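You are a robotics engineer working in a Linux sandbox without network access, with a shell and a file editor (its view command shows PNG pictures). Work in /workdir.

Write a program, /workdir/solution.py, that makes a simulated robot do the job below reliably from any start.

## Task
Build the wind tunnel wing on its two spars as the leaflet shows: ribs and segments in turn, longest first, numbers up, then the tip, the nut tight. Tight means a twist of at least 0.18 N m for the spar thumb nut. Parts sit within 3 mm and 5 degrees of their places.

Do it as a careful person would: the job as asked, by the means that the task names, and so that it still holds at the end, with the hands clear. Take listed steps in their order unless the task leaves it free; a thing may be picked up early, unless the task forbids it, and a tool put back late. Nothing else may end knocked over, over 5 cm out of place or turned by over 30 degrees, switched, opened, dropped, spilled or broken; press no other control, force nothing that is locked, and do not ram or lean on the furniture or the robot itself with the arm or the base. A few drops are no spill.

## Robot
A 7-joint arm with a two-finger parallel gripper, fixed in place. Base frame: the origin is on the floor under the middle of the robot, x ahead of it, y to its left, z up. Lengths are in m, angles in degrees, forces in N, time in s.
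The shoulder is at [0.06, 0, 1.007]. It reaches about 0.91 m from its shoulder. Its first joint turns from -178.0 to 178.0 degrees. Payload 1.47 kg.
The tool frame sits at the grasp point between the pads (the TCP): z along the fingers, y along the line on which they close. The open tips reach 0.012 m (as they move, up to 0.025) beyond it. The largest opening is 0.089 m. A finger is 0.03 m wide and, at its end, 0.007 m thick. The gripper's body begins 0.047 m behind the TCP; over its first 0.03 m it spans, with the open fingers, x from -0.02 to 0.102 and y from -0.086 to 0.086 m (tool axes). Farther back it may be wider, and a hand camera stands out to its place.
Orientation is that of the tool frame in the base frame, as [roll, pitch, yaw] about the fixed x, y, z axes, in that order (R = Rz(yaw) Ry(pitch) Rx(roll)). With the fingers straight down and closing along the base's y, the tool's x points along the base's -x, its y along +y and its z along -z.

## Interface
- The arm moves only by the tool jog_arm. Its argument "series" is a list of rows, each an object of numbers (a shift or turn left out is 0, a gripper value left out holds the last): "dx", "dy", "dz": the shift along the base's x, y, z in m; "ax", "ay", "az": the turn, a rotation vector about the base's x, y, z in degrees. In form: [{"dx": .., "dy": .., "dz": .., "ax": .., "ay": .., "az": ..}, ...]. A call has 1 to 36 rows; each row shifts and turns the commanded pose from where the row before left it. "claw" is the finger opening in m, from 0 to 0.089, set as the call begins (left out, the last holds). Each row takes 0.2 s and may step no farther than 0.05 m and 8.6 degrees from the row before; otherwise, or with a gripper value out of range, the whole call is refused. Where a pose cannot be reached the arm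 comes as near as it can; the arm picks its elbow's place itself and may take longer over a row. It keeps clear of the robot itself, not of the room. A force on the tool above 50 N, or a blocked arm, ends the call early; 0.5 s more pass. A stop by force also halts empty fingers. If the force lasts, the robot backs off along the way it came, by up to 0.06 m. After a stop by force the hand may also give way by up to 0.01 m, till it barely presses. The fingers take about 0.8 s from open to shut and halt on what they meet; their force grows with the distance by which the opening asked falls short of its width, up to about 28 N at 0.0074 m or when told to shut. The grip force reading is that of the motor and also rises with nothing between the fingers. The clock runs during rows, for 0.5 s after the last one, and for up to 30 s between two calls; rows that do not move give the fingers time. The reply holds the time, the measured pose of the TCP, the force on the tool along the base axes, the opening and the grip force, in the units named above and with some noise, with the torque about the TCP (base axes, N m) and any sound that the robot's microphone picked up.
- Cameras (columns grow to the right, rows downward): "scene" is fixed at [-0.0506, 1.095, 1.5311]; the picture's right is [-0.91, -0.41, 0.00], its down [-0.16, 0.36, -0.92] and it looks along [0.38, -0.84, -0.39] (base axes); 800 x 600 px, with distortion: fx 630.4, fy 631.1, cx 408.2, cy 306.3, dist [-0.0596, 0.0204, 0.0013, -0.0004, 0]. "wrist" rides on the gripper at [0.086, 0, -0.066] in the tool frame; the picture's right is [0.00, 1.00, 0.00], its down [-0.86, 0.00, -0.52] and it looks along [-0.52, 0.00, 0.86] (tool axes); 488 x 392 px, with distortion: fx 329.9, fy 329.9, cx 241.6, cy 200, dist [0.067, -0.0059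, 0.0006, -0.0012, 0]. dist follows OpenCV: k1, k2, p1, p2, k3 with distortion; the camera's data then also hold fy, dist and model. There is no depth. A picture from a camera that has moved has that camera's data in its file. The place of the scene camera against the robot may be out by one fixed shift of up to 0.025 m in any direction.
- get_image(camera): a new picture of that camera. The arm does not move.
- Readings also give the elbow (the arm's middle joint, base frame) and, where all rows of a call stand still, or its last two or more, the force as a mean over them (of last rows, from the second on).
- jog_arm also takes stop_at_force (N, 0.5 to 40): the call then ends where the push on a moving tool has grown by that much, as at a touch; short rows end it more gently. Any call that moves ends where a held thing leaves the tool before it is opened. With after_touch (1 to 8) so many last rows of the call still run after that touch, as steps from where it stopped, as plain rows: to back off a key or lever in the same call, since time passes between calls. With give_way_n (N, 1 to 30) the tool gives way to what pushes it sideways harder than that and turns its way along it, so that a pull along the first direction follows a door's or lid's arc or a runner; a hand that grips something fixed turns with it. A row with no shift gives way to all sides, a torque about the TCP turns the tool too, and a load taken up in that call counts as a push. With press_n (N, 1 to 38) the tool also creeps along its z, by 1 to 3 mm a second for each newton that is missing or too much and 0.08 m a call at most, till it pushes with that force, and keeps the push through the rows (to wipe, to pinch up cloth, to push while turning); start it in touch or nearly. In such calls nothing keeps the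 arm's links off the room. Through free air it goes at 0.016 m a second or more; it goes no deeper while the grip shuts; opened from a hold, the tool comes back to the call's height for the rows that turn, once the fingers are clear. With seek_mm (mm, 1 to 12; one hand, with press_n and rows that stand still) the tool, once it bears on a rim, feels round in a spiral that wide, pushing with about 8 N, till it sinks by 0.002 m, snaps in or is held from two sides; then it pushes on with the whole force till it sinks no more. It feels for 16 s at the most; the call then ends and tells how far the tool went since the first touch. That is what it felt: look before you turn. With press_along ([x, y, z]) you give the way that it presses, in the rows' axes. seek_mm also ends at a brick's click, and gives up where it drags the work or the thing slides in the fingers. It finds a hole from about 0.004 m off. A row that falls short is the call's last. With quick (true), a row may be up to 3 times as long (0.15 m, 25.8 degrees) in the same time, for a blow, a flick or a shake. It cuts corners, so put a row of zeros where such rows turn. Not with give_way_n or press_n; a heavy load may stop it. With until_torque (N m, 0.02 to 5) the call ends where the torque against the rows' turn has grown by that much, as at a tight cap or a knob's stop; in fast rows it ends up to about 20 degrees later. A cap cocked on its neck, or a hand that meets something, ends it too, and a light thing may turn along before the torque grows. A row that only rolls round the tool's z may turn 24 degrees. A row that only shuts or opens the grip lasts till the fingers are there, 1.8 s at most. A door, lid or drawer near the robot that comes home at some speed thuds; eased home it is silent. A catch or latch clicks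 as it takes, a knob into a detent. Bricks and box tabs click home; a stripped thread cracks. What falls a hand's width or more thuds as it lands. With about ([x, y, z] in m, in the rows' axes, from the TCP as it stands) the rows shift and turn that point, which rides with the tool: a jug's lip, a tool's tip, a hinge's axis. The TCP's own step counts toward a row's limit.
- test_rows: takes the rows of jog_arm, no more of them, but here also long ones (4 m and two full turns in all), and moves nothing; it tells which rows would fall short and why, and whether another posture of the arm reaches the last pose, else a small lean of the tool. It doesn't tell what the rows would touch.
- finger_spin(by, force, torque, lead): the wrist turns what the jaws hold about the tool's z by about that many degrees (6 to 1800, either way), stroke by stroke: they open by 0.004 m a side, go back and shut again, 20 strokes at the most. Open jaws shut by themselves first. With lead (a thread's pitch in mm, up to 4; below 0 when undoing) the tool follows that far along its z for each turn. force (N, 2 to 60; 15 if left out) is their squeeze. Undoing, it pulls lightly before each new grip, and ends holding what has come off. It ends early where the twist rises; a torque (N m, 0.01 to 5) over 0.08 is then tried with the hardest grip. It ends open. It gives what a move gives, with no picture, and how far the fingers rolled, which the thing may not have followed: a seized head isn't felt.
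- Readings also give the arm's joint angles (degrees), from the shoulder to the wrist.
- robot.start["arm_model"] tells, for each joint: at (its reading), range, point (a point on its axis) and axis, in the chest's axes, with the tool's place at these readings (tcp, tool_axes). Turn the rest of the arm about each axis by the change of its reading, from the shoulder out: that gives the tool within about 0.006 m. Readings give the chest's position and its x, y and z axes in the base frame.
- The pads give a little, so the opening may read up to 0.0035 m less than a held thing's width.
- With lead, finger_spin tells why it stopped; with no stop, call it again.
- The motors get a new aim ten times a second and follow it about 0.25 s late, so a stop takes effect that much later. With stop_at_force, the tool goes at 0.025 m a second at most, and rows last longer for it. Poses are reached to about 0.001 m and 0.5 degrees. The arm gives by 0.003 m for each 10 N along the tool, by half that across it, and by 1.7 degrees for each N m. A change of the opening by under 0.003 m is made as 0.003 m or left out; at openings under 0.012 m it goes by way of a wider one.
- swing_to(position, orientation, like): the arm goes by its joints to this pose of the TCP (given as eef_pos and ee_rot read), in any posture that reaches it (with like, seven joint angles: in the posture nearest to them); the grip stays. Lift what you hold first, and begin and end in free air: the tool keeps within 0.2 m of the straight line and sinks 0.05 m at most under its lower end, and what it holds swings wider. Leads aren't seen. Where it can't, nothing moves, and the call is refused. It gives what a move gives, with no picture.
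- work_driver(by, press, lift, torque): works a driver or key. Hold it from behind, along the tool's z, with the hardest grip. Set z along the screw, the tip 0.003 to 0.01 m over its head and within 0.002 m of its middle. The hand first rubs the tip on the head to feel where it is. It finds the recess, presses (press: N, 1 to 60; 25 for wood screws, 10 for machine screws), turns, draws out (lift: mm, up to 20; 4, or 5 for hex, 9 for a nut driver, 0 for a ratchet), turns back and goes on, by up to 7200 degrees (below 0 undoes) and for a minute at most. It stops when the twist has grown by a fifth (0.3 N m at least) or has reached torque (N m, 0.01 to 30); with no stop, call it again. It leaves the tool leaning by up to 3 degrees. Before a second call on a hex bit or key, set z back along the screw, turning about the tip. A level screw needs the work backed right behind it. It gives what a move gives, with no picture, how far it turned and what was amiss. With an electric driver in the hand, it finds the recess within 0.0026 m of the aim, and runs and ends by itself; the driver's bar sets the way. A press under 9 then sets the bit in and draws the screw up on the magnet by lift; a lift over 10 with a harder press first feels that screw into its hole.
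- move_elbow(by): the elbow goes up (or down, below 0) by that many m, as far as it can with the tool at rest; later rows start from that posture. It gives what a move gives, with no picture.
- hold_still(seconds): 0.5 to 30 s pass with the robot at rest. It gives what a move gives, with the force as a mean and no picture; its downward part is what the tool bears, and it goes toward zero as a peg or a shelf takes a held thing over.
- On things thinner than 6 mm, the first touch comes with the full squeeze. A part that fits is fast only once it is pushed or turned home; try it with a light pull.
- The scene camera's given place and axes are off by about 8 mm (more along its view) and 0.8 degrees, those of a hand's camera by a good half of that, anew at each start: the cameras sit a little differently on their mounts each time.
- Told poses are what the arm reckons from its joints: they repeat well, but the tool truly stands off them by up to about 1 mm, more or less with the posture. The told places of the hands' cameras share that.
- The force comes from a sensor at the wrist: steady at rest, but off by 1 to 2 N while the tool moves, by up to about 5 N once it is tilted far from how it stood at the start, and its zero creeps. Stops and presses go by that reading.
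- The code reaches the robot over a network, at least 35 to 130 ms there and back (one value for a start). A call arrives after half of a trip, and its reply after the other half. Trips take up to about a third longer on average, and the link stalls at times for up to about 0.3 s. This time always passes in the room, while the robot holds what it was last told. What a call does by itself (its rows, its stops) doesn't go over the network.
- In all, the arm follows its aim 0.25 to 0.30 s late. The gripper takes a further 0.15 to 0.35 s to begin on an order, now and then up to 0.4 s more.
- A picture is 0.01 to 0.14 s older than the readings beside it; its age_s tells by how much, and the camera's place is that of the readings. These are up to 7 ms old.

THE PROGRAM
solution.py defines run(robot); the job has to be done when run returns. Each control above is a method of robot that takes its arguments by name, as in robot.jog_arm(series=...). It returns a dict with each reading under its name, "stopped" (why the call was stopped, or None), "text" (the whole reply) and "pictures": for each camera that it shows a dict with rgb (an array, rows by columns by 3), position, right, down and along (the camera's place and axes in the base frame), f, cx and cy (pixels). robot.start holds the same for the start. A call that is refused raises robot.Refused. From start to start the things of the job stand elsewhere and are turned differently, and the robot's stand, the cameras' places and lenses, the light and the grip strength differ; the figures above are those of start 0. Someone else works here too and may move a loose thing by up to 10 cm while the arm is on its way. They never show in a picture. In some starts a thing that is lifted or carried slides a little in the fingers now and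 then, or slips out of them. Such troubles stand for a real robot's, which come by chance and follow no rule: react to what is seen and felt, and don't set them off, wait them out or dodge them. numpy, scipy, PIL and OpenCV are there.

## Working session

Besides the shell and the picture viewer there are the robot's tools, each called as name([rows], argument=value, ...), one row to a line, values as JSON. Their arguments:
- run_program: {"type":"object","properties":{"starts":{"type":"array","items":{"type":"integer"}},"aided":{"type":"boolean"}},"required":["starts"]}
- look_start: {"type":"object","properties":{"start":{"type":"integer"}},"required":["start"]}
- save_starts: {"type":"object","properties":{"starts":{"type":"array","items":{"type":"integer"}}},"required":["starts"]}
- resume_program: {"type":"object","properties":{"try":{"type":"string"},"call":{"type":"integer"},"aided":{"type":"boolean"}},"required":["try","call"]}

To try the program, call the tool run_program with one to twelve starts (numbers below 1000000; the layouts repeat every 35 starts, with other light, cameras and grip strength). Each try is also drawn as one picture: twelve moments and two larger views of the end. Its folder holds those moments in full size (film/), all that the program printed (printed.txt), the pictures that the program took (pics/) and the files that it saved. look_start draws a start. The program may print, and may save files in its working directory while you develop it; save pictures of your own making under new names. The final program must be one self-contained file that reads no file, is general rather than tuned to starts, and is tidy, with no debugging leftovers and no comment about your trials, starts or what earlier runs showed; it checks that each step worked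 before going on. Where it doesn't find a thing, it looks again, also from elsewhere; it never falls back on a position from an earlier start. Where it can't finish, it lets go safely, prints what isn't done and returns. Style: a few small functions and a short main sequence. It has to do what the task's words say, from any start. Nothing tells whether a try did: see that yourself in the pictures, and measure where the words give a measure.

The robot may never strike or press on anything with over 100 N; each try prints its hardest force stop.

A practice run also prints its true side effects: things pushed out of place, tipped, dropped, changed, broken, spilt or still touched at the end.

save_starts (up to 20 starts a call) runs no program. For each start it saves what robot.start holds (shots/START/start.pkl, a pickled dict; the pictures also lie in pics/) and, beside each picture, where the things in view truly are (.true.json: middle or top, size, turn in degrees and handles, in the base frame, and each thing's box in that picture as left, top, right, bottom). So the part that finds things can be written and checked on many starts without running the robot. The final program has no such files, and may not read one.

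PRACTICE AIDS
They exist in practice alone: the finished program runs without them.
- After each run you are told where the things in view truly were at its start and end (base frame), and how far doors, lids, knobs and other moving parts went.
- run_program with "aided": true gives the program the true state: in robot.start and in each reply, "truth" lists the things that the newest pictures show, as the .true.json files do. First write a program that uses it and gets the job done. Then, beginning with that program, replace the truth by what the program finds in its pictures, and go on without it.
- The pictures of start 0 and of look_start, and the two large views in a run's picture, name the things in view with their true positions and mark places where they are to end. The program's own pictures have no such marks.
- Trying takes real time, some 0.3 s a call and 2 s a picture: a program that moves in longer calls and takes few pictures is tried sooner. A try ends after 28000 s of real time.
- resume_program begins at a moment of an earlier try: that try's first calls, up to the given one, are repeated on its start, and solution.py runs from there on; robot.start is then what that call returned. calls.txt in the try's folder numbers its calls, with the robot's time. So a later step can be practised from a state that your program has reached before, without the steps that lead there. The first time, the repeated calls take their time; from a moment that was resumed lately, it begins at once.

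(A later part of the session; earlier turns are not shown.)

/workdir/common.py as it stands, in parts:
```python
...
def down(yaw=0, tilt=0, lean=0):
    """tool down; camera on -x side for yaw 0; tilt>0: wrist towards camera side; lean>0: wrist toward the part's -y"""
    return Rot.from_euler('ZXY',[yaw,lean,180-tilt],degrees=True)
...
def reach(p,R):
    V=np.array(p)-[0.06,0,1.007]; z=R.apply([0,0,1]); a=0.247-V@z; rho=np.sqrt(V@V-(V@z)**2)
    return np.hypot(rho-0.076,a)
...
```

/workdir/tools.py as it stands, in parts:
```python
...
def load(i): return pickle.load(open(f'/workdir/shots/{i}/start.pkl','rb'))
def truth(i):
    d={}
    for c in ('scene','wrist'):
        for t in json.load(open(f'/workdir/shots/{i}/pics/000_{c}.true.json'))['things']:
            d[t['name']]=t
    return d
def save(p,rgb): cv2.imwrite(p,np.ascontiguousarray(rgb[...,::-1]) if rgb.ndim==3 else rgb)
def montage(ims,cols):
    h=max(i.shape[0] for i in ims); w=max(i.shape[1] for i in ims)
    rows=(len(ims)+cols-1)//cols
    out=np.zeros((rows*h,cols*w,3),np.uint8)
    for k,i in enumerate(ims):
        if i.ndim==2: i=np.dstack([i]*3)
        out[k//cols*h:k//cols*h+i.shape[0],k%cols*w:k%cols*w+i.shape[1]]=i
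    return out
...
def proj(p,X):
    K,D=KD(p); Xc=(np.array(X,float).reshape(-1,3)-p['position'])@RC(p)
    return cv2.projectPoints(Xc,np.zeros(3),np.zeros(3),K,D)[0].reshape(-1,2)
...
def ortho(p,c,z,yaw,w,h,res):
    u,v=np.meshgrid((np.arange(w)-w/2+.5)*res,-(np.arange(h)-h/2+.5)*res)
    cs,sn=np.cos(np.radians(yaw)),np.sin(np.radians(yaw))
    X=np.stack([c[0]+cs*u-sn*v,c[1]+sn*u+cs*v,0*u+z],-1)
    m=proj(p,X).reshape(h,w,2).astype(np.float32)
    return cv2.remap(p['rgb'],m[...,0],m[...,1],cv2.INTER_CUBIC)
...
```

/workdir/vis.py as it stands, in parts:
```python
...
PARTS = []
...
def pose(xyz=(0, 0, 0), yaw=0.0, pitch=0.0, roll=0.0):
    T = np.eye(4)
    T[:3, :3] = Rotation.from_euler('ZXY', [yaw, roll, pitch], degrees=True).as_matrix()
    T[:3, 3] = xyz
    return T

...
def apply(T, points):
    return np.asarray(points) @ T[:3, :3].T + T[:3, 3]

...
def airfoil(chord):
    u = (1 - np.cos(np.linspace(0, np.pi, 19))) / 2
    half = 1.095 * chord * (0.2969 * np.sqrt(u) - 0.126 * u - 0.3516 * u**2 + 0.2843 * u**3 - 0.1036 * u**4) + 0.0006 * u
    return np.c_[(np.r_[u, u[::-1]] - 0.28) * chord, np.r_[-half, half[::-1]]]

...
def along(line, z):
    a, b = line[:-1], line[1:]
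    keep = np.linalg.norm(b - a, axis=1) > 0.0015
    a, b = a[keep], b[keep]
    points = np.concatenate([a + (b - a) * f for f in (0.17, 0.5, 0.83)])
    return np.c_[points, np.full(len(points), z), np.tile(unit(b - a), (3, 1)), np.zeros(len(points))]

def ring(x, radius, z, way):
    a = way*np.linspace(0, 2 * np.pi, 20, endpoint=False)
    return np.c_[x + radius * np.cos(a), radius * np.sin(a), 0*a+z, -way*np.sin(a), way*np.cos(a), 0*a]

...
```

View /workdir/tmp/m.png

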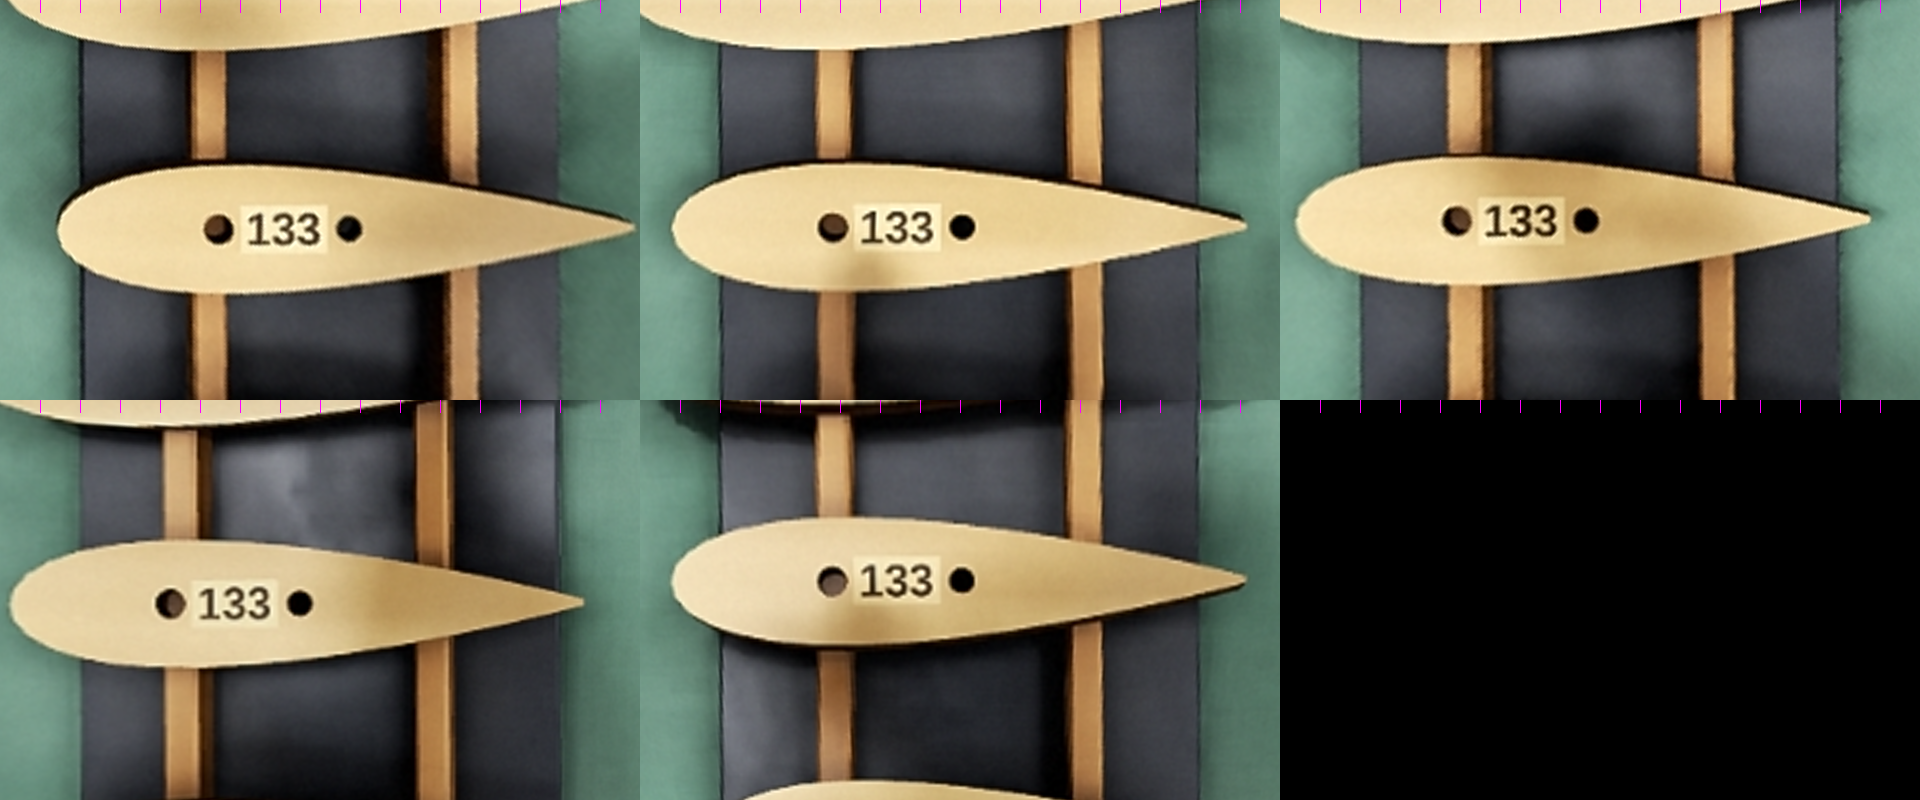

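```bash
cd /workdir && cat > tmp/stands.py <<'E'
import sys; sys.path.insert(0,'/workdir')
from tools import *
from common import *
out={}
for i in range(35):
    s=load(i);t=truth(i); best=[]
    for cam in ('wrist','scene'):
        res=0.002
        o=ortho(s['pictures'][cam],(0.68,-0.1),0.746,0,200,350,res).astype(np.float32).mean(2)
        T=np.zeros((62,94),np.float32).T.copy(); T[:]=0.25; T[3:-3,19:43]=1
        r=cv2.matchTemplate(o,T,cv2.TM_CCOEFF_NORMED); _,v,_,l=cv2.minMaxLoc(r)
        best.append((round(v,2),round(0.68+(l[0]+31-100)*res,3),round(-0.1-(l[1]+47-175)*res+0.033,3)))
    b=max(best); out[i]=b[1:]
    need=[]
    for tilt,h in ((17,0.024),(17,0.032),(8,0.030)):
        for L in np.arange(0,15,0.5):
            if reach([b[1],b[2]+0.017,0.958+h],down(-90,tilt,L))<0.646: break
        need.append(L)
    print(i,best,need)
pickle.dump(out,open('tmp/stands.pkl','wb'))
E
python3 tmp/stands.py
```

```text
0 [(0.87, 0.75, 0.055), (0.84, 0.762, 0.083)] [np.float64(4.5), np.float64(5.0), np.float64(4.0)]
1 [(0.91, 0.652, -0.139), (0.92, 0.682, -0.161)] [np.float64(0.0), np.float64(0.0), np.float64(0.0)]
2 [(0.65, 0.654, -0.117), (0.84, 0.636, -0.117)] [np.float64(0.0), np.float64(0.0), np.float64(0.0)]
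3 [(0.87, 0.644, -0.031), (0.89, 0.656, -0.027)] [np.float64(0.0), np.float64(0.0), np.float64(0.0)]
4 [(0.9, 0.608, -0.125), (0.85, 0.58, -0.153)] [np.float64(0.0), np.float64(0.0), np.float64(0.0)]
5 [(0.86, 0.706, 0.069), (0.85, 0.756, 0.027)] [np.float64(0.0), np.float64(0.0), np.float64(0.0)]
6 [(1.0, 0.734, -0.293), (0.82, 0.698, 0.067)] [np.float64(4.0), np.float64(4.5), np.float64(8.0)]
7 [(0.86, 0.698, 0.021), (0.85, 0.694, 0.043)] [np.float64(0.0), np.float64(0.0), np.float64(0.0)]
8 [(0.45, 0.704, -0.031), (0.86, 0.708, -0.131)] [np.float64(0.0), np.float64(0.0), np.float64(0.0)]
9 [(0.86, 0.656, 0.063), (0.8, 0.654, 0.113)] [np.float64(0.0), np.float64(0.0), np.float64(0.0)]
10 [(0.89, 0.758, -0.035), (0.89, 0.762, -0.043)] [np.float64(4.0), np.float64(4.5), np.float64(4.5)]
11 [(0.84, 0.746, 0.019), (0.9, 0.724, 0.073)] [np.float64(0.0), np.float64(0.5), np.float64(0.0)]
12 [(0.88, 0.602, 0.013), (0.77, 0.608, 0.021)] [np.float64(0.0), np.float64(0.0), np.float64(0.0)]
13 [(0.85, 0.756, 0.021), (0.88, 0.766, -0.021)] [np.float64(5.5), np.float64(6.0), np.float64(5.5)]
14 [(0.81, 0.754, 0.007), (0.86, 0.698, 0.019)] [np.float64(0.0), np.float64(0.0), np.float64(0.0)]
15 [(0.87, 0.702, -0.041), (0.83, 0.762, -0.075)] [np.float64(0.0), np.float64(0.0), np.float64(0.0)]
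16 [(0.71, 0.748, -0.011), (0.91, 0.774, -0.049)] [np.float64(6.5), np.float64(7.0), np.float64(7.0)]
17 [(0.85, 0.652, -0.081), (0.88, 0.654, -0.101)] [np.float64(0.0), np.float64(0.0), np.float64(0.0)]
18 [(0.86, 0.7, -0.037), (0.88, 0.72, -0.053)] [np.float64(0.0), np.float64(0.0), np.float64(0.0)]
19 [(0.88, 0.706, 0.017), (0.86, 0.722, 0.055)] [np.float64(0.0), np.float64(0.0), np.float64(0.0)]
20 [(0.85, 0.648, -0.031), (0.87, 0.684, -0.047)] [np.float64(0.0), np.float64(0.0), np.float64(0.0)]
21 [(0.91, 0.702, -0.027), (0.82, 0.696, -0.025)] [np.float64(0.0), np.float64(0.0), np.float64(0.0)]
22 [(0.99, 0.648, -0.307), (0.87, 0.768, -0.031)] [np.float64(0.0), np.float64(0.0), np.float64(0.0)]
23 [(0.58, 0.616, -0.273), (0.77, 0.734, -0.027)] [np.float64(0.0), np.float64(0.0), np.float64(0.0)]
24 [(0.87, 0.708, 0.017), (0.9, 0.694, -0.015)] [np.float64(0.0), np.float64(0.0), np.float64(0.0)]
25 [(0.88, 0.6, -0.137), (0.81, 0.622, -0.143)] [np.float64(0.0), np.float64(0.0), np.float64(0.0)]
26 [(0.86, 0.604, -0.037), (0.84, 0.612, -0.075)] [np.float64(0.0), np.float64(0.0), np.float64(0.0)]
27 [(0.88, 0.648, -0.035), (0.83, 0.66, -0.017)] [np.float64(0.0), np.float64(0.0), np.float64(0.0)]
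28 [(0.84, 0.658, 0.015), (0.85, 0.69, -0.025)] [np.float64(0.0), np.float64(0.0), np.float64(0.0)]
29 [(0.9, 0.602, 0.065), (0.76, 0.598, 0.089)] [np.float64(0.0), np.float64(0.0), np.float64(0.0)]
30 [(0.84, 0.706, -0.039), (0.91, 0.708, -0.043)] [np.float64(0.0), np.float64(0.0), np.float64(0.0)]
31 [(0.82, 0.594, -0.285), (0.86, 0.712, -0.119)] [np.float64(0.0), np.float64(0.0), np.float64(0.0)]
32 [(0.89, 0.75, 0.017), (0.79, 0.81, 0.021)] [np.float64(3.0), np.float64(3.5), np.float64(3.0)]
33 [(0.87, 0.75, 0.013), (0.9, 0.758, 0.011)] [np.float64(4.5), np.float64(5.0), np.float64(4.5)]
34 [(0.87, 0.7, -0.041), (0.84, 0.712, -0.063)] [np.float64(0.0), np.float64(0.0), np.float64(0.0)]
```

```bash
cd /workdir && cat > tmp/gap.py <<'E'
import sys; sys.path.insert(0,'/workdir')
from tools import *
from vis import *
ORD='first second third fourth fifth sixth seventh'.split()
NAMES=[f'{o} wing {k}' for o in ORD for k in ('rib','segment')]+['wing tip']
def tpose(t,c):
    y=np.radians(t['yaw']); return pose([t['centre'][0]-.22*c*np.cos(y),t['centre'][1]-.22*c*np.sin(y),t['foot_top_z'][0]],t['yaw'])
if __name__=='__main__':
  for i in range(35):
    t=truth(i); P={}
    for n,p in zip(NAMES,PARTS):
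        if n in t: P[p]=tpose(t[n],p.chord)
    out=[]
    L=list(P)
    for k,p in enumerate(L):
        if p.colour=='wood': continue
        pts=[apply(P[q],along(airfoil(q.chord),0)[:,:3]) for q in L[k+1:]]
        if 'spar thumb nut' in t: pts.append(ring(0,0.0135,0,1)[:,:3]+t['spar thumb nut']['centre'])
        if not pts: continue
        X=apply(np.linalg.inv(P[p]),np.concatenate(pts)); X=X[(X[:,0]>-0.035)&(X[:,0]<0.01)]
        out.append(int(min(99,(abs(X[:,1]).min()-0.11*p.chord)*1000)) if len(X) else 99)
    print(i,len(t),out)
E
python3 tmp/gap.py; cat > tmp/col.py <<'E'
import sys; sys.path.insert(0,'/workdir');sys.path.insert(0,'/workdir/tmp')
from gap import *
rows={}
for i in range(35):
    s=load(i);t=truth(i);p=s['pictures']['wrist'];im=p['rgb']
    hsv=cv2.cvtColor(im,cv2.COLOR_RGB2HSV)
    g=(hsv[...,0]>50)&(hsv[...,0]<90)&(hsv[...,1]>40)&(hsv[...,2]>60); G=np.median(im[g],0)
    rows.setdefault('green',[]).append(G)
    for n,q in list(zip(NAMES,PARTS))+[('spar thumb nut',None)]:
        if n not in t: continue
        X=apply(tpose(t[n],q.chord),[[-0.12*q.chord,0,q.height]]) if q else np.array([t[n]['centre']])+[0,0.008,0.007]
        u,v=proj(p,X)[0].round().astype(int)
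        if 3<u<484 and 3<v<245: rows.setdefault(q.colour if q else 'red',[]).append(im[v,u])
for k,v in rows.items():
    v=np.array(v,np.uint8); h=cv2.cvtColor(v[None],cv2.COLOR_RGB2HSV)[0]
    if k in('red',): h=h.astype(int); h[:,0]=(h[:,0]+90)%180-90
    print(k,len(v),'hsv',np.percentile(h,[2,10,50,90,98],axis=0).T.round().tolist())
E
python3 tmp/col.py
```

```text
0 16 [71, 45, 99, 56, 99, 99, 99, 99]
1 16 [44, 48, 99, 99, 99, 43, 99, 99]
2 16 [66, 55, 39, 45, 54, 78, 99, 99]
3 16 [99, 45, 49, 99, 46, 99, 99, 99]
4 16 [31, 99, 99, 28, 99, 99, 99]
5 16 [31, 41, 97, 99, 99, 99, 99, 99]
6 16 [23, 26, 76, 99, 99, 52, 99, 99]
7 16 [35, 42, 29, 99, 29, 99, 99, 99]
8 16 [46, 81, 96, 83, 34, 35, 99, 99]
9 16 [43, 99, 99, 99, 99, 99, 99, 99]
10 16 [28, 99, 82, 65, 67, 99, 99, 99]
11 15 [54, 44, 40, 55, 99, 47, 99]
12 16 [55, 26, 34, 86, 99, 99, 99, 99]
13 16 [83, 48, 99, 99, 99, 88, 99, 99]
14 16 [72, 29, 45, 75, 99, 99, 99, 99]
15 16 [27, 31, 36, 90, 99, 99, 99, 99]
16 16 [33, 76, 39, 99, 99, 99, 52, 99]
17 16 [58, 99, 77, 99, 51, 99, 99, 99]
18 16 [42, 44, 99, 99, 96, 90, 99, 99]
19 16 [99, 31, 96, 99, 87, 44, 99, 99]
20 16 [41, 21, 22, 99, 99, 99, 99, 99]
21 16 [43, 45, 99, 99, 99, 26, 99, 99]
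22 15 [99, 99, 99, 99, 46, 99, 99]
23 16 [73, 41, 84, 44, 44, 99, 99, 99]
24 16 [60, 24, 17, 49, 99, 99, 99, 99]
25 16 [45, 27, 43, 99, 99, 99, 99, 99]
26 16 [21, 57, 68, 99, 18, 99, 99, 99]
27 16 [30, 26, 99, 99, 31, 53, 99, 99]
28 16 [60, 56, 43, 82, 99, 99, 99, 99]
29 16 [43, 36, 47, 99, 99, 99, 99, 99]
30 16 [79, 47, 34, 99, 99, 99, 99, 99]
31 16 [34, 19, 99, 25, 99, 99, 99, 99]
32 16 [25, 89, 41, 99, 99, 99, 99, 99]
33 16 [43, 99, 74, 99, 29, 31, 99, 99]
34 16 [24, 39, 22, 46, 93, 88, 99, 99]
green 35 hsv [[56.0, 63.0, 72.0, 80.0, 83.0], [48.0, 51.0, 62.0, 72.0, 79.0], [142.0, 144.0, 154.0, 174.0, 188.0]]
wood 184 hsv [[18.0, 19.0, 21.0, 23.0, 27.0], [52.0, 63.0, 85.0, 104.0, 122.0], [179.0, 208.0, 235.0, 255.0, 255.0]]
white 102 hsv [[0.0, 0.0, 30.0, 105.0, 149.0], [0.0, 0.0, 4.0, 16.0, 22.0], [213.0, 228.0, 250.0, 255.0, 255.0]]
black 22 hsv [[6.0, 10.0, 99.0, 134.0, 159.0], [5.0, 7.0, 26.0, 46.0, 55.0], [37.0, 59.0, 78.0, 85.0, 91.0]]
red 20 hsv [[0.0, 0.0, 1.0, 3.0, 36.0], [59.0, 156.0, 220.0, 238.0, 250.0], [67.0, 101.0, 192.0, 225.0, 242.0]]
orange 37 hsv [[9.0, 10.0, 13.0, 16.0, 18.0], [119.0, 161.0, 175.0, 192.0, 202.0], [201.0, 217.0, 242.0, 255.0, 255.0]]
```

```bash
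cd /workdir && mkdir -p src && cat > src/a_head.py <<'E'
"""Build the wind tunnel wing: thread ribs, segments and the tip onto two spars, then tighten the thumb nut.

Poses are 4 x 4 matrices in the base frame. A part's own frame lies under its front hole, x towards the tail, z up.
"""
from collections import namedtuple
from functools import lru_cache
from itertools import product

import cv2
import numpy as np
from numpy.linalg import inv, norm
from scipy.ndimage import gaussian_filter1d
from scipy.optimize import least_squares
from scipy.spatial.transform import Rotation

Part = namedtuple('Part', 'name colour chord top_chord height')
PARTS = [part for n, mm in enumerate(range(160, 100, -9)) for part in (
    Part(f'rib {mm}', 'wood', mm / 1000, mm / 1000, 0.005),
    Part(f'segment {mm}', 'white' if n < 5 else 'orange', mm / 1000, (mm - 9) / 1000, 0.021))]
PARTS.append(Part('tip', 'black', 0.097, 0.091, 0.012))
NUT = Part('nut', 'red', 0.027, 0.027, 0.014)

TABLE, RAILS, SEAT, SHOULDER, SPAR_TOP = 0.730, 0.744, 0.748, 0.938, 0.955
SPAR_GAP = 0.030
SHOULDER_JOINT = np.array([0.06, 0, 1.007])
TRAVEL_HEIGHT = 1.08


class Failed(Exception):
    """A step did not work."""


# ---------------------------------------------------------------- geometry

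def pose(xyz=(0, 0, 0), yaw=0.0, pitch=0.0, roll=0.0):
    T = np.eye(4)
    T[:3, :3] = Rotation.from_euler('ZXY', [yaw, roll, pitch], degrees=True).as_matrix()
    T[:3, 3] = xyz
    return T


def hand_pose(xyz, yaw, tilt=0.0, lean=0.0):
    """Fingers down, looking along yaw; the wrist is tilted to the camera's side and leant to the right."""
    return pose(xyz, yaw, 180 - tilt, lean)


def nudge(x):
    """The pose of a shift in mm and a rotation vector in degrees."""
    T = np.eye(4)
    T[:3, :3] = cv2.Rodrigues(np.radians(np.array(x[3:6], float)))[0]
    T[:3, 3] = np.asarray(x[:3]) / 1000
    return T


def shifted(T, x=0.0, y=0.0, z=0.0):
    T = T.copy()
    T[:3, 3] += x, y, z
    return T


def apply(T, points):
    return np.asarray(points) @ T[:3, :3].T + T[:3, 3]


def unit(v):
    return v / np.maximum(norm(v, axis=-1, keepdims=True), 1e-12)


def heading(v):
    return np.degrees(np.arctan2(v[1], v[0]))


def turn_between(A, B):
    return Rotation.from_matrix(B[:3, :3] @ A[:3, :3].T).as_rotvec(degrees=True)

E
cat > src/b_arm.py <<'E'

# ---------------------------------------------------------------- the arm

def reach_left(T):
    """How much farther the arm could stretch with the tool at T."""
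    v = T[:3, 3] - SHOULDER_JOINT
    axial = v @ T[:3, 2]
    return 0.6487 - np.hypot(np.sqrt(v @ v - axial ** 2) - 0.076, 0.247 - axial)


class Arm:
    def __init__(self, robot):
        self.robot = robot
        self.reply = robot.start
        self.goal = self.pose

    @property
    def pose(self):
        T = pose(self.reply['eef_pos'])
        T[:3, :3] = Rotation.from_euler('xyz', self.reply['ee_rot'], degrees=True).as_matrix()
        return T

    def forward(self, angles):
        model = self.robot.start['arm_model']
        T = pose(model['tcp'])
        T[:3, :3] = np.transpose(model['tool_axes'])
        for axis, point, angle in list(zip(model['axis'], model['point'], angles - model['at']))[::-1]:
            R = nudge(np.r_[0, 0, 0, np.multiply(axis, angle)])
            T = shifted(R @ shifted(T, *np.negative(point)), *point)
        return shifted(T, *self.robot.start['chest position'])

    def posture(self, T):
        """Joint angles for T with the elbow up and every joint clear of its limits."""
        def misses(angles):
            reached = self.forward(angles)
            return np.r_[1000 * (reached - T)[:3, 3], 5 * turn_between(T, reached), 0.01 * angles[2]]

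        low, high = np.transpose(self.robot.start['arm_model']['range'])
        bearing = heading(T[:3, 3] - SHOULDER_JOINT)
        roll = (bearing - heading(T[:, 0]) + 180) % 360 - 180
        guess = [bearing, 30, 0, 80, 0, 70, np.clip(roll, -160, 160)]
        return least_squares(misses, guess, bounds=(low + 10, high - 10)).x

    def swing(self, T):
        self.reply = self.robot.swing_to(
            position=T[:3, 3].tolist(), like=self.posture(T).tolist(),
            orientation=Rotation.from_matrix(T[:3, :3]).as_euler('xyz', degrees=True).tolist())
        return self.arrived(T)

    def jog(self, steps, **options):
        rows = [dict(zip(('dx', 'dy', 'dz', 'ax', 'ay', 'az'), map(float, step))) for step in steps]
        self.reply = self.robot.jog_arm(series=rows, **options)

    def move(self, T, step=0.03, **options):
        """Go straight to T. False if the arm stopped on the way or fell short."""
        shift, turn = (T - self.goal)[:3, 3], turn_between(self.goal, T)
        n = int(np.clip(np.ceil(max(norm(shift) / step, norm(turn) / 8)), 1, 36))
        self.jog([np.r_[shift, turn] / n] * n, **options)
        return self.arrived(T)

    def arrived(self, T):
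        there = not self.reply['stopped'] and not any('out of reach' in key for key in self.reply)
        self.goal = T if there else self.pose
        return there

    def picture(self):
        self.reply = self.robot.hold_still(seconds=0.5)
        return View(self.robot.get_image(camera='wrist')['pictures']['wrist'])

E
cat > tmp/exp.py <<'E'
import pickle
class View:
    def __init__(s,p): s.p=p
def around(bearing, side):
    way=pose(yaw=bearing)[:3,0]
    return hand_pose(np.r_[(SHOULDER_JOINT+0.46*way)[:2],1.10], bearing+90*side, -15, -10*side)
def run(robot):
    a=Arm(robot); out=[]
    for b,s in [(44,-1),(18,-1),(-8,-1),(-34,-1),(-58,-1),(-47,1),(-21,1),(5,1),(31,1)]:
        ok=a.swing(around(b,s))
        a.reply=robot.hold_still(seconds=0.5); r=robot.get_image(camera='wrist')
        print(ok,np.round(a.reply['joint angles']),a.reply['t'],np.round((a.pose-a.goal)[:3,3]*1000,1))
        out.append((r['pictures']['wrist'],{k:v for k,v in a.reply.items() if k!='pictures'},r.get('truth')))
    pickle.dump(out,open('survey.pkl','wb'))
E
cat src/a_head.py src/b_arm.py tmp/exp.py > solution.py
```

```text
(no output)
```

run_program(starts=[2,0,24,31,16,26], aided=true)

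```text
start 2: the program ran to its end; ended at 34 s after 27 calls; force stops 0; side effects: none; picture: runs/012_start2/film.png
truly, at the start (base frame, m): first wing rib middle [0.491, 0.188, 0.746], turned 0.0 degrees; first wing segment middle [0.39, -0.137, 0.74], turned 86.0 degrees; second wing rib middle [0.49, 0.306, 0.746], turned 0.0 degrees; second wing segment middle [0.572, -0.458, 0.741], turned -179.0 degrees; third wing rib middle [0.492, 0.011, 0.746], turned 0.0 degrees; third wing segment middle [0.481, -0.363, 0.74], turned 21.0 degrees; fourth wing rib middle [0.491, 0.129, 0.746], turned 0.0 degrees; fourth wing segment middle [0.479, -0.523, 0.74], turned 1.0 degrees; fifth wing rib middle [0.492, -0.048, 0.746], turned 0.0 degrees; fifth wing segment middle [0.613, -0.258, 0.74], turned -6.0 degrees; sixth wing rib middle [0.491, 0.07, 0.746], turned 0.0 degrees; sixth wing segment middle [0.528, -0.18, 0.74], turned 5.0 degrees; seventh wing rib middle [0.49, 0.247, 0.746], turned 0.0 degrees; seventh wing segment middle [0.44, -0.287, 0.74], turned 10.0 degrees; wing tip middle [0.607, -0.353, 0.736], turned -117.0 degrees; spar thumb nut middle [0.437, -0.45, 0.737], turned 65.0 degrees
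truly, at the end (base frame, m): first wing rib middle [0.491, 0.188, 0.746], turned 0.0 degrees; first wing segment middle [0.39, -0.137, 0.74], turned 86.0 degrees; second wing rib middle [0.49, 0.306, 0.746], turned 0.0 degrees; second wing segment middle [0.572, -0.458, 0.741], turned -179.0 degrees; third wing rib middle [0.492, 0.011, 0.746], turned 0.0 degrees; third wing segment middle [0.481, -0.363, 0.74], turned 21.0 degrees; fourth wing rib middle [0.491, 0.129, 0.746], turned 0.0 degrees; fourth wing segment middle [0.479, -0.523, 0.74], turned 1.0 degrees; fifth wing rib middle [0.492, -0.048, 0.746], turned 0.0 degrees; fifth wing segment middle [0.613, -0.258, 0.74], turned -6.0 degrees; sixth wing rib middle [0.491, 0.07, 0.746], turned 0.0 degrees; sixth wing segment middle [0.528, -0.18, 0.74], turned 5.0 degrees; seventh wing rib middle [0.49, 0.247, 0.746], turned 0.0 degrees; seventh wing segment middle [0.44, -0.287, 0.74], turned 10.0 degrees; wing tip middle [0.607, -0.353, 0.736], turned -117.0 degrees; spar thumb nut middle [0.437, -0.45, 0.737], turned 65.0 degrees
True [  39.  -11.   -3.  110.   16.   73. -102.] 6.7 [ 0.  -0.   0.1]
True [  11.  -11.   -1.  110.   17.   74. -103.] 10.0 [-0.9  1.3  0. ]
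True [ -16.  -11.   -0.  110.   17.   74. -103.] 12.5 [-0.7  1.1  0.1]
True [ -42.  -11.    0.  110.   17.   74. -103.] 15.1 [-0.5  1.1  0. ]
True [ -62.  -11.   -3.  110.   16.   73. -102.] 18.3 [0.8 0.7 0.4]
True [-40. -11.   1. 110. -17.  74. 103.] 25.1 [-0.   0.1  0.2]
True [-18. -11.   4. 110. -16.  74. 102.] 28.4 [-0.4 -1.3  0.1]
True [ 12. -11.   1. 110. -17.  74. 103.] 30.9 [-0.6 -1.2 -0.1]
True [ 35. -11.   3. 110. -16.  74. 103.] 33.4 [-0.8 -0.9  0.1]

start 0: the program ran to its end; ended at 32 s after 27 calls; force stops 0; side effects: none; picture: runs/012_start0/film.png
truly, at the start (base frame, m): first wing rib middle [0.607, 0.303, 0.746], turned -2.0 degrees; first wing segment middle [0.543, -0.254, 0.74], turned -77.0 degrees; second wing rib middle [0.611, 0.42, 0.746], turned -2.0 degrees; second wing segment middle [0.74, -0.109, 0.741], turned 166.0 degrees; third wing rib middle [0.6, 0.126, 0.746], turned -2.0 degrees; third wing segment middle [0.747, -0.189, 0.74], turned -6.0 degrees; fourth wing rib middle [0.605, 0.244, 0.746], turned -2.0 degrees; fourth wing segment middle [0.646, -0.382, 0.74], turned -1.0 degrees; fifth wing rib middle [0.598, 0.067, 0.746], turned -2.0 degrees; fifth wing segment middle [0.56, -0.012, 0.741], turned 21.0 degrees; sixth wing rib middle [0.602, 0.185, 0.746], turned -2.0 degrees; sixth wing segment middle [0.632, -0.265, 0.74], turned 97.0 degrees; seventh wing rib middle [0.609, 0.361, 0.746], turned -2.0 degrees; seventh wing segment middle [0.778, -0.312, 0.74], turned -80.0 degrees; wing tip middle [0.479, 0.17, 0.736], turned -107.0 degrees; spar thumb nut middle [0.487, -0.097, 0.737], turned -109.0 degrees
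truly, at the end (base frame, m): first wing rib middle [0.607, 0.303, 0.746], turned -2.0 degrees; first wing segment middle [0.543, -0.254, 0.74], turned -77.0 degrees; second wing rib middle [0.611, 0.42, 0.746], turned -2.0 degrees; second wing segment middle [0.74, -0.109, 0.741], turned 166.0 degrees; third wing rib middle [0.6, 0.126, 0.746], turned -2.0 degrees; third wing segment middle [0.747, -0.189, 0.74], turned -6.0 degrees; fourth wing rib middle [0.605, 0.244, 0.746], turned -2.0 degrees; fourth wing segment middle [0.646, -0.382, 0.74], turned -1.0 degrees; fifth wing rib middle [0.598, 0.067, 0.746], turned -2.0 degrees; fifth wing segment middle [0.56, -0.012, 0.741], turned 21.0 degrees; sixth wing rib middle [0.602, 0.185, 0.746], turned -2.0 degrees; sixth wing segment middle [0.632, -0.265, 0.74], turned 97.0 degrees; seventh wing rib middle [0.609, 0.361, 0.746], turned -2.0 degrees; seventh wing segment middle [0.778, -0.312, 0.74], turned -80.0 degrees; wing tip middle [0.479, 0.17, 0.736], turned -107.0 degrees; spar thumb nut middle [0.487, -0.097, 0.737], turned -109.0 degrees
True [  36.  -11.    0.  110.   17.   74. -103.] 2.9 [-0.3  0.2 -0.1]
True [  12.  -11.   -1.  110.   17.   74. -103.] 5.7 [-0.1 -0.5  0.1]
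True [ -15.  -11.   -1.  110.   17.   74. -103.] 9.2 [-0.4  0.7 -0.2]
True [ -42.  -11.    0.  110.   17.   74. -103.] 11.9 [-0.8  0.6  0. ]
True [ -62.  -11.   -3.  110.   16.   73. -102.] 15.3 [ 1.2  0.6 -0.2]
True [-40. -11.   1. 110. -17.  74. 103.] 22.3 [-0.4  0.  -0.4]
True [-16. -10.   2. 110. -16.  74. 103.] 25.8 [-0.6 -1.3 -0.2]
True [ 12. -11.   1. 110. -17.  74. 103.] 28.6 [-0.3 -1.  -0.1]
True [ 37. -11.   2. 110. -16.  74. 102.] 31.4 [-0.2 -1.1  0.1]

start 24: the program ran to its end; ended at 33 s after 27 calls; force stops 0; side effects: none; picture: runs/012_start24/film.png
truly, at the start (base frame, m): first wing rib middle [0.51, 0.295, 0.746], turned -2.0 degrees; first wing segment middle [0.642, -0.141, 0.74], turned -177.0 degrees; second wing rib middle [0.514, 0.413, 0.746], turned -2.0 degrees; second wing segment middle [0.509, -0.071, 0.741], turned -177.0 degrees; third wing rib middle [0.504, 0.118, 0.746], turned -2.0 degrees; third wing segment middle [0.531, -0.251, 0.74], turned 0.0 degrees; fourth wing rib middle [0.508, 0.236, 0.746], turned -2.0 degrees; fourth wing segment middle [0.413, -0.236, 0.74], turned -103.0 degrees; fifth wing rib middle [0.502, 0.059, 0.746], turned -2.0 degrees; fifth wing segment middle [0.682, -0.238, 0.74], turned -165.0 degrees; sixth wing rib middle [0.506, 0.177, 0.746], turned -2.0 degrees; sixth wing segment middle [0.592, -0.339, 0.74], turned -13.0 degrees; seventh wing rib middle [0.512, 0.354, 0.746], turned -2.0 degrees; seventh wing segment middle [0.539, -0.207, 0.74], turned 0.0 degrees; wing tip middle [0.564, -0.01, 0.736], turned 16.0 degrees; spar thumb nut middle [0.714, -0.354, 0.737], turned -32.0 degrees
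truly, at the end (base frame, m): first wing rib middle [0.51, 0.295, 0.746], turned -2.0 degrees; first wing segment middle [0.642, -0.141, 0.74], turned -177.0 degrees; second wing rib middle [0.514, 0.413, 0.746], turned -2.0 degrees; second wing segment middle [0.509, -0.071, 0.741], turned -177.0 degrees; third wing rib middle [0.504, 0.118, 0.746], turned -2.0 degrees; third wing segment middle [0.531, -0.251, 0.74], turned 0.0 degrees; fourth wing rib middle [0.508, 0.236, 0.746], turned -2.0 degrees; fourth wing segment middle [0.413, -0.236, 0.74], turned -103.0 degrees; fifth wing rib middle [0.502, 0.059, 0.746], turned -2.0 degrees; fifth wing segment middle [0.682, -0.238, 0.74], turned -165.0 degrees; sixth wing rib middle [0.506, 0.177, 0.746], turned -2.0 degrees; sixth wing segment middle [0.592, -0.339, 0.74], turned -13.0 degrees; seventh wing rib middle [0.512, 0.354, 0.746], turned -2.0 degrees; seventh wing segment middle [0.539, -0.207, 0.74], turned 0.0 degrees; wing tip middle [0.564, -0.01, 0.736], turned 16.0 degrees; spar thumb nut middle [0.714, -0.354, 0.737], turned -32.0 degrees
True [  33.  -10.    3.  110.   18.   74. -103.] 6.9 [ 0.1 -0.4  0.2]
True [  11.  -11.   -1.  110.   17.   74. -103.] 9.3 [-0.1  0.2  0. ]
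True [ -14.  -11.   -1.  110.   17.   74. -103.] 12.6 [0.3 1.1 0.1]
True [ -42.  -11.    0.  110.   17.   74. -103.] 15.0 [-0.2  1.2  0.3]
True [ -62.  -11.   -3.  110.   16.   74. -102.] 18.2 [1.2 0.5 0.1]
True [-41. -11.   2. 110. -17.  74. 103.] 24.9 [-0.2 -0.2 -0.1]
True [-14. -11.   1. 110. -17.  74. 103.] 27.4 [ 0.1 -0.1 -0.1]
True [ 12. -11.   1. 110. -17.  74. 103.] 30.6 [-0.1 -1.6 -0.1]
True [ 37. -11.   2. 110. -16.  74. 102.] 33.1 [-0.3 -1.7 -0.2]

start 31: the program ran to its end; ended at 31 s after 27 calls; force stops 0; side effects: none; picture: runs/012_start31/film.png
truly, at the start (base frame, m): first wing rib middle [0.526, 0.133, 0.746], turned 4.0 degrees; first wing segment middle [0.528, -0.302, 0.74], turned 15.0 degrees; second wing rib middle [0.517, 0.251, 0.746], turned 4.0 degrees; second wing segment middle [0.531, -0.519, 0.741], turned 0.0 degrees; third wing rib middle [0.539, -0.044, 0.746], turned 4.0 degrees; third wing segment middle [0.596, -0.404, 0.74], turned 5.0 degrees; fourth wing rib middle [0.53, 0.074, 0.746], turned 4.0 degrees; fourth wing segment middle [0.616, -0.569, 0.74], turned 2.0 degrees; fifth wing rib middle [0.543, -0.102, 0.746], turned 4.0 degrees; fifth wing segment middle [0.544, -0.184, 0.741], turned 20.0 degrees; sixth wing rib middle [0.535, 0.015, 0.746], turned 4.0 degrees; sixth wing segment middle [0.479, -0.426, 0.74], turned 92.0 degrees; seventh wing rib middle [0.521, 0.192, 0.746], turned 4.0 degrees; seventh wing segment middle [0.504, -0.625, 0.74], turned -168.0 degrees; wing tip middle [0.726, 0.02, 0.736], turned 102.0 degrees; spar thumb nut middle [0.421, -0.055, 0.737], turned -116.0 degrees
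truly, at the end (base frame, m): first wing rib middle [0.526, 0.133, 0.746], turned 4.0 degrees; first wing segment middle [0.528, -0.302, 0.74], turned 15.0 degrees; second wing rib middle [0.517, 0.251, 0.746], turned 4.0 degrees; second wing segment middle [0.531, -0.519, 0.741], turned 0.0 degrees; third wing rib middle [0.539, -0.044, 0.746], turned 4.0 degrees; third wing segment middle [0.596, -0.404, 0.74], turned 5.0 degrees; fourth wing rib middle [0.53, 0.074, 0.746], turned 4.0 degrees; fourth wing segment middle [0.616, -0.569, 0.74], turned 2.0 degrees; fifth wing rib middle [0.543, -0.102, 0.746], turned 4.0 degrees; fifth wing segment middle [0.544, -0.184, 0.741], turned 20.0 degrees; sixth wing rib middle [0.535, 0.015, 0.746], turned 4.0 degrees; sixth wing segment middle [0.479, -0.426, 0.74], turned 92.0 degrees; seventh wing rib middle [0.521, 0.192, 0.746], turned 4.0 degrees; seventh wing segment middle [0.504, -0.625, 0.74], turned -168.0 degrees; wing tip middle [0.726, 0.02, 0.736], turned 102.0 degrees; spar thumb nut middle [0.421, -0.055, 0.737], turned -116.0 degrees
True [  36.  -11.   -0.  110.   17.   74. -103.] 2.7 [ 0.   0.4 -0.2]
True [  13.  -11.   -3.  110.   17.   74. -103.] 6.3 [-0.3  0.9 -0.3]
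True [ -16.  -11.   -0.  110.   17.   74. -103.] 9.7 [-0.   0.7  0. ]
True [ -42.  -11.    0.  110.   17.   74. -103.] 13.1 [ 0.4  0.4 -0.2]
True [ -63.  -11.   -2.  110.   16.   74. -103.] 15.7 [0.4 0.3 0.1]
True [-41. -11.   2. 110. -17.  74. 103.] 21.8 [0.6 0.2 0.1]
True [-17. -11.   4. 110. -16.  74. 102.] 25.1 [-0.3 -0.9  0.1]
True [ 12. -10.   1. 110. -17.  74. 103.] 27.7 [ 0.1 -1.1 -0.2]
True [ 37. -11.   2. 110. -17.  73. 103.] 31.0 [ 0.8 -0.9 -0.1]

start 16: the program ran to its end; ended at 29 s after 27 calls; force stops 0; side effects: none; picture: runs/012_start16/film.png
truly, at the start (base frame, m): first wing rib middle [0.591, 0.227, 0.746], turned -3.0 degrees; first wing segment middle [0.564, -0.181, 0.74], turned 4.0 degrees; second wing rib middle [0.597, 0.345, 0.746], turned -3.0 degrees; second wing segment middle [0.581, -0.419, 0.741], turned 0.0 degrees; third wing rib middle [0.582, 0.05, 0.746], turned -3.0 degrees; third wing segment middle [0.567, -0.247, 0.74], turned 174.0 degrees; fourth wing rib middle [0.588, 0.168, 0.746], turned -3.0 degrees; fourth wing segment middle [0.649, -0.508, 0.74], turned 148.0 degrees; fifth wing rib middle [0.579, -0.009, 0.746], turned -3.0 degrees; fifth wing segment middle [0.598, -0.112, 0.74], turned 14.0 degrees; sixth wing rib middle [0.585, 0.109, 0.746], turned -3.0 degrees; sixth wing segment middle [0.591, -0.317, 0.74], turned -6.0 degrees; seventh wing rib middle [0.594, 0.286, 0.746], turned -3.0 degrees; seventh wing segment middle [0.724, -0.354, 0.74], turned -150.0 degrees; wing tip middle [0.727, 0.057, 0.736], turned -21.0 degrees; spar thumb nut middle [0.716, -0.269, 0.737], turned 127.0 degrees
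truly, at the end (base frame, m): first wing rib middle [0.591, 0.227, 0.746], turned -3.0 degrees; first wing segment middle [0.564, -0.181, 0.74], turned 4.0 degrees; second wing rib middle [0.597, 0.345, 0.746], turned -3.0 degrees; second wing segment middle [0.581, -0.419, 0.741], turned 0.0 degrees; third wing rib middle [0.582, 0.05, 0.746], turned -3.0 degrees; third wing segment middle [0.567, -0.247, 0.74], turned 174.0 degrees; fourth wing rib middle [0.588, 0.168, 0.746], turned -3.0 degrees; fourth wing segment middle [0.649, -0.508, 0.74], turned 148.0 degrees; fifth wing segment middle [0.598, -0.112, 0.74], turned 14.0 degrees; sixth wing rib middle [0.585, 0.109, 0.746], turned -3.0 degrees; sixth wing segment middle [0.591, -0.317, 0.74], turned -6.0 degrees; seventh wing rib middle [0.594, 0.286, 0.746], turned -3.0 degrees; seventh wing segment middle [0.724, -0.354, 0.74], turned -150.0 degrees; wing tip middle [0.727, 0.057, 0.736], turned -21.0 degrees; spar thumb nut middle [0.716, -0.269, 0.737], turned 127.0 degrees; rib board middle [0.588, 0.168, 0.737], turned -93.0 degrees
True [  36.  -11.    0.  110.   17.   74. -103.] 2.8 [ 0.1 -0.3  0.1]
True [  12.  -11.   -2.  110.   17.   74. -103.] 5.2 [ 0.1 -0.1 -0.3]
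True [ -14.  -11.   -1.  110.   17.   74. -103.] 8.5 [ 0.4  0.9 -0.1]
True [ -42.  -10.    1.  110.   17.   74. -103.] 11.1 [ 0.4  0.8 -0.2]
True [ -62.  -10.   -3.  110.   16.   74. -102.] 14.2 [ 1.1  0.7 -0.3]
True [-40. -11.   1. 110. -17.  74. 103.] 21.0 [0.2 0.4 0. ]
True [-14. -10.   0. 110. -17.  74. 103.] 24.2 [-0.2 -1.8 -0.1]
True [ 11. -11.   2. 110. -17.  74. 102.] 26.7 [-0.4 -1.3 -0.1]
True [ 37. -11.   2. 110. -17.  74. 103.] 29.1 [-0.3 -1.2  0. ]

start 26: the program ran to its end; ended at 36 s after 27 calls; force stops 0; side effects: none; picture: runs/012_start26/film.png
truly, at the start (base frame, m): first wing rib middle [0.422, 0.234, 0.746], turned -6.0 degrees; first wing segment middle [0.461, -0.178, 0.74], turned -3.0 degrees; second wing rib middle [0.434, 0.351, 0.746], turned -6.0 degrees; second wing segment middle [0.467, -0.422, 0.741], turned 160.0 degrees; third wing rib middle [0.403, 0.058, 0.746], turned -6.0 degrees; third wing segment middle [0.432, -0.252, 0.74], turned -173.0 degrees; fourth wing rib middle [0.415, 0.175, 0.746], turned -6.0 degrees; fourth wing segment middle [0.493, -0.525, 0.74], turned -16.0 degrees; fifth wing rib middle [0.396, 0.0, 0.746], turned -6.0 degrees; fifth wing segment middle [0.442, -0.123, 0.741], turned -1.0 degrees; sixth wing rib middle [0.409, 0.117, 0.746], turned -6.0 degrees; sixth wing segment middle [0.477, -0.344, 0.74], turned -173.0 degrees; seventh wing rib middle [0.428, 0.293, 0.746], turned -6.0 degrees; seventh wing segment middle [0.633, -0.216, 0.74], turned 68.0 degrees; wing tip middle [0.409, -0.077, 0.736], turned 6.0 degrees; spar thumb nut middle [0.38, -0.342, 0.737], turned 19.0 degrees
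truly, at the end (base frame, m): first wing rib middle [0.422, 0.234, 0.746], turned -6.0 degrees; first wing segment middle [0.461, -0.178, 0.74], turned -3.0 degrees; second wing rib middle [0.434, 0.351, 0.746], turned -6.0 degrees; second wing segment middle [0.467, -0.422, 0.741], turned 160.0 degrees; third wing rib middle [0.403, 0.058, 0.746], turned -6.0 degrees; third wing segment middle [0.432, -0.252, 0.74], turned -173.0 degrees; fourth wing rib middle [0.415, 0.175, 0.746], turned -6.0 degrees; fourth wing segment middle [0.493, -0.525, 0.74], turned -16.0 degrees; fifth wing rib middle [0.396, 0.0, 0.746], turned -6.0 degrees; fifth wing segment middle [0.442, -0.123, 0.741], turned -1.0 degrees; sixth wing rib middle [0.409, 0.117, 0.746], turned -6.0 degrees; sixth wing segment middle [0.477, -0.344, 0.74], turned -173.0 degrees; seventh wing rib middle [0.428, 0.293, 0.746], turned -6.0 degrees; seventh wing segment middle [0.633, -0.216, 0.74], turned 68.0 degrees; wing tip middle [0.409, -0.077, 0.736], turned 6.0 degrees; spar thumb nut middle [0.38, -0.342, 0.737], turned 19.0 degrees
True [  34.  -11.    2.  110.   17.   74. -103.] 6.6 [0.3 0.1 0. ]
True [  11.  -11.   -1.  110.   17.   74. -103.] 9.6 [ 0.  -0.  -0.2]
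True [ -16.  -11.    0.  110.   17.   74. -103.] 13.2 [ 0.1  1.4 -0.2]
True [ -43.  -11.    1.  110.   17.   74. -103.] 16.2 [0.  1.7 0.5]
True [ -63.  -11.   -3.  110.   16.   73. -102.] 19.7 [1.5 0.3 0. ]
True [-41. -11.   1. 110. -16.  73. 102.] 26.7 [0.5 0.2 0. ]
True [-17. -11.   3. 110. -16.  73. 102.] 30.3 [-0.1 -0.3 -0.1]
True [ 11. -11.   1. 110. -17.  74. 103.] 33.2 [-0.1 -1.   0. ]
True [ 36. -11.   2. 110. -16.  74. 102.] 36.1 [-0.4 -1.2  0. ]
```

```bash
cd /workdir && python3 -c "
from tools import *
ims=[]
for k in (24,31):
  S=pickle.load(open(f'runs/012_start{k}/survey.pkl','rb'))
  ims+=[s[0]['rgb'] for s in S][:6 if k==31 else 9]
save('tmp/m.png',cv2.resize(montage(ims,5),None,fx=0.8,fy=0.8,interpolation=cv2.INTER_AREA))
"
```

```text
(no output)
```

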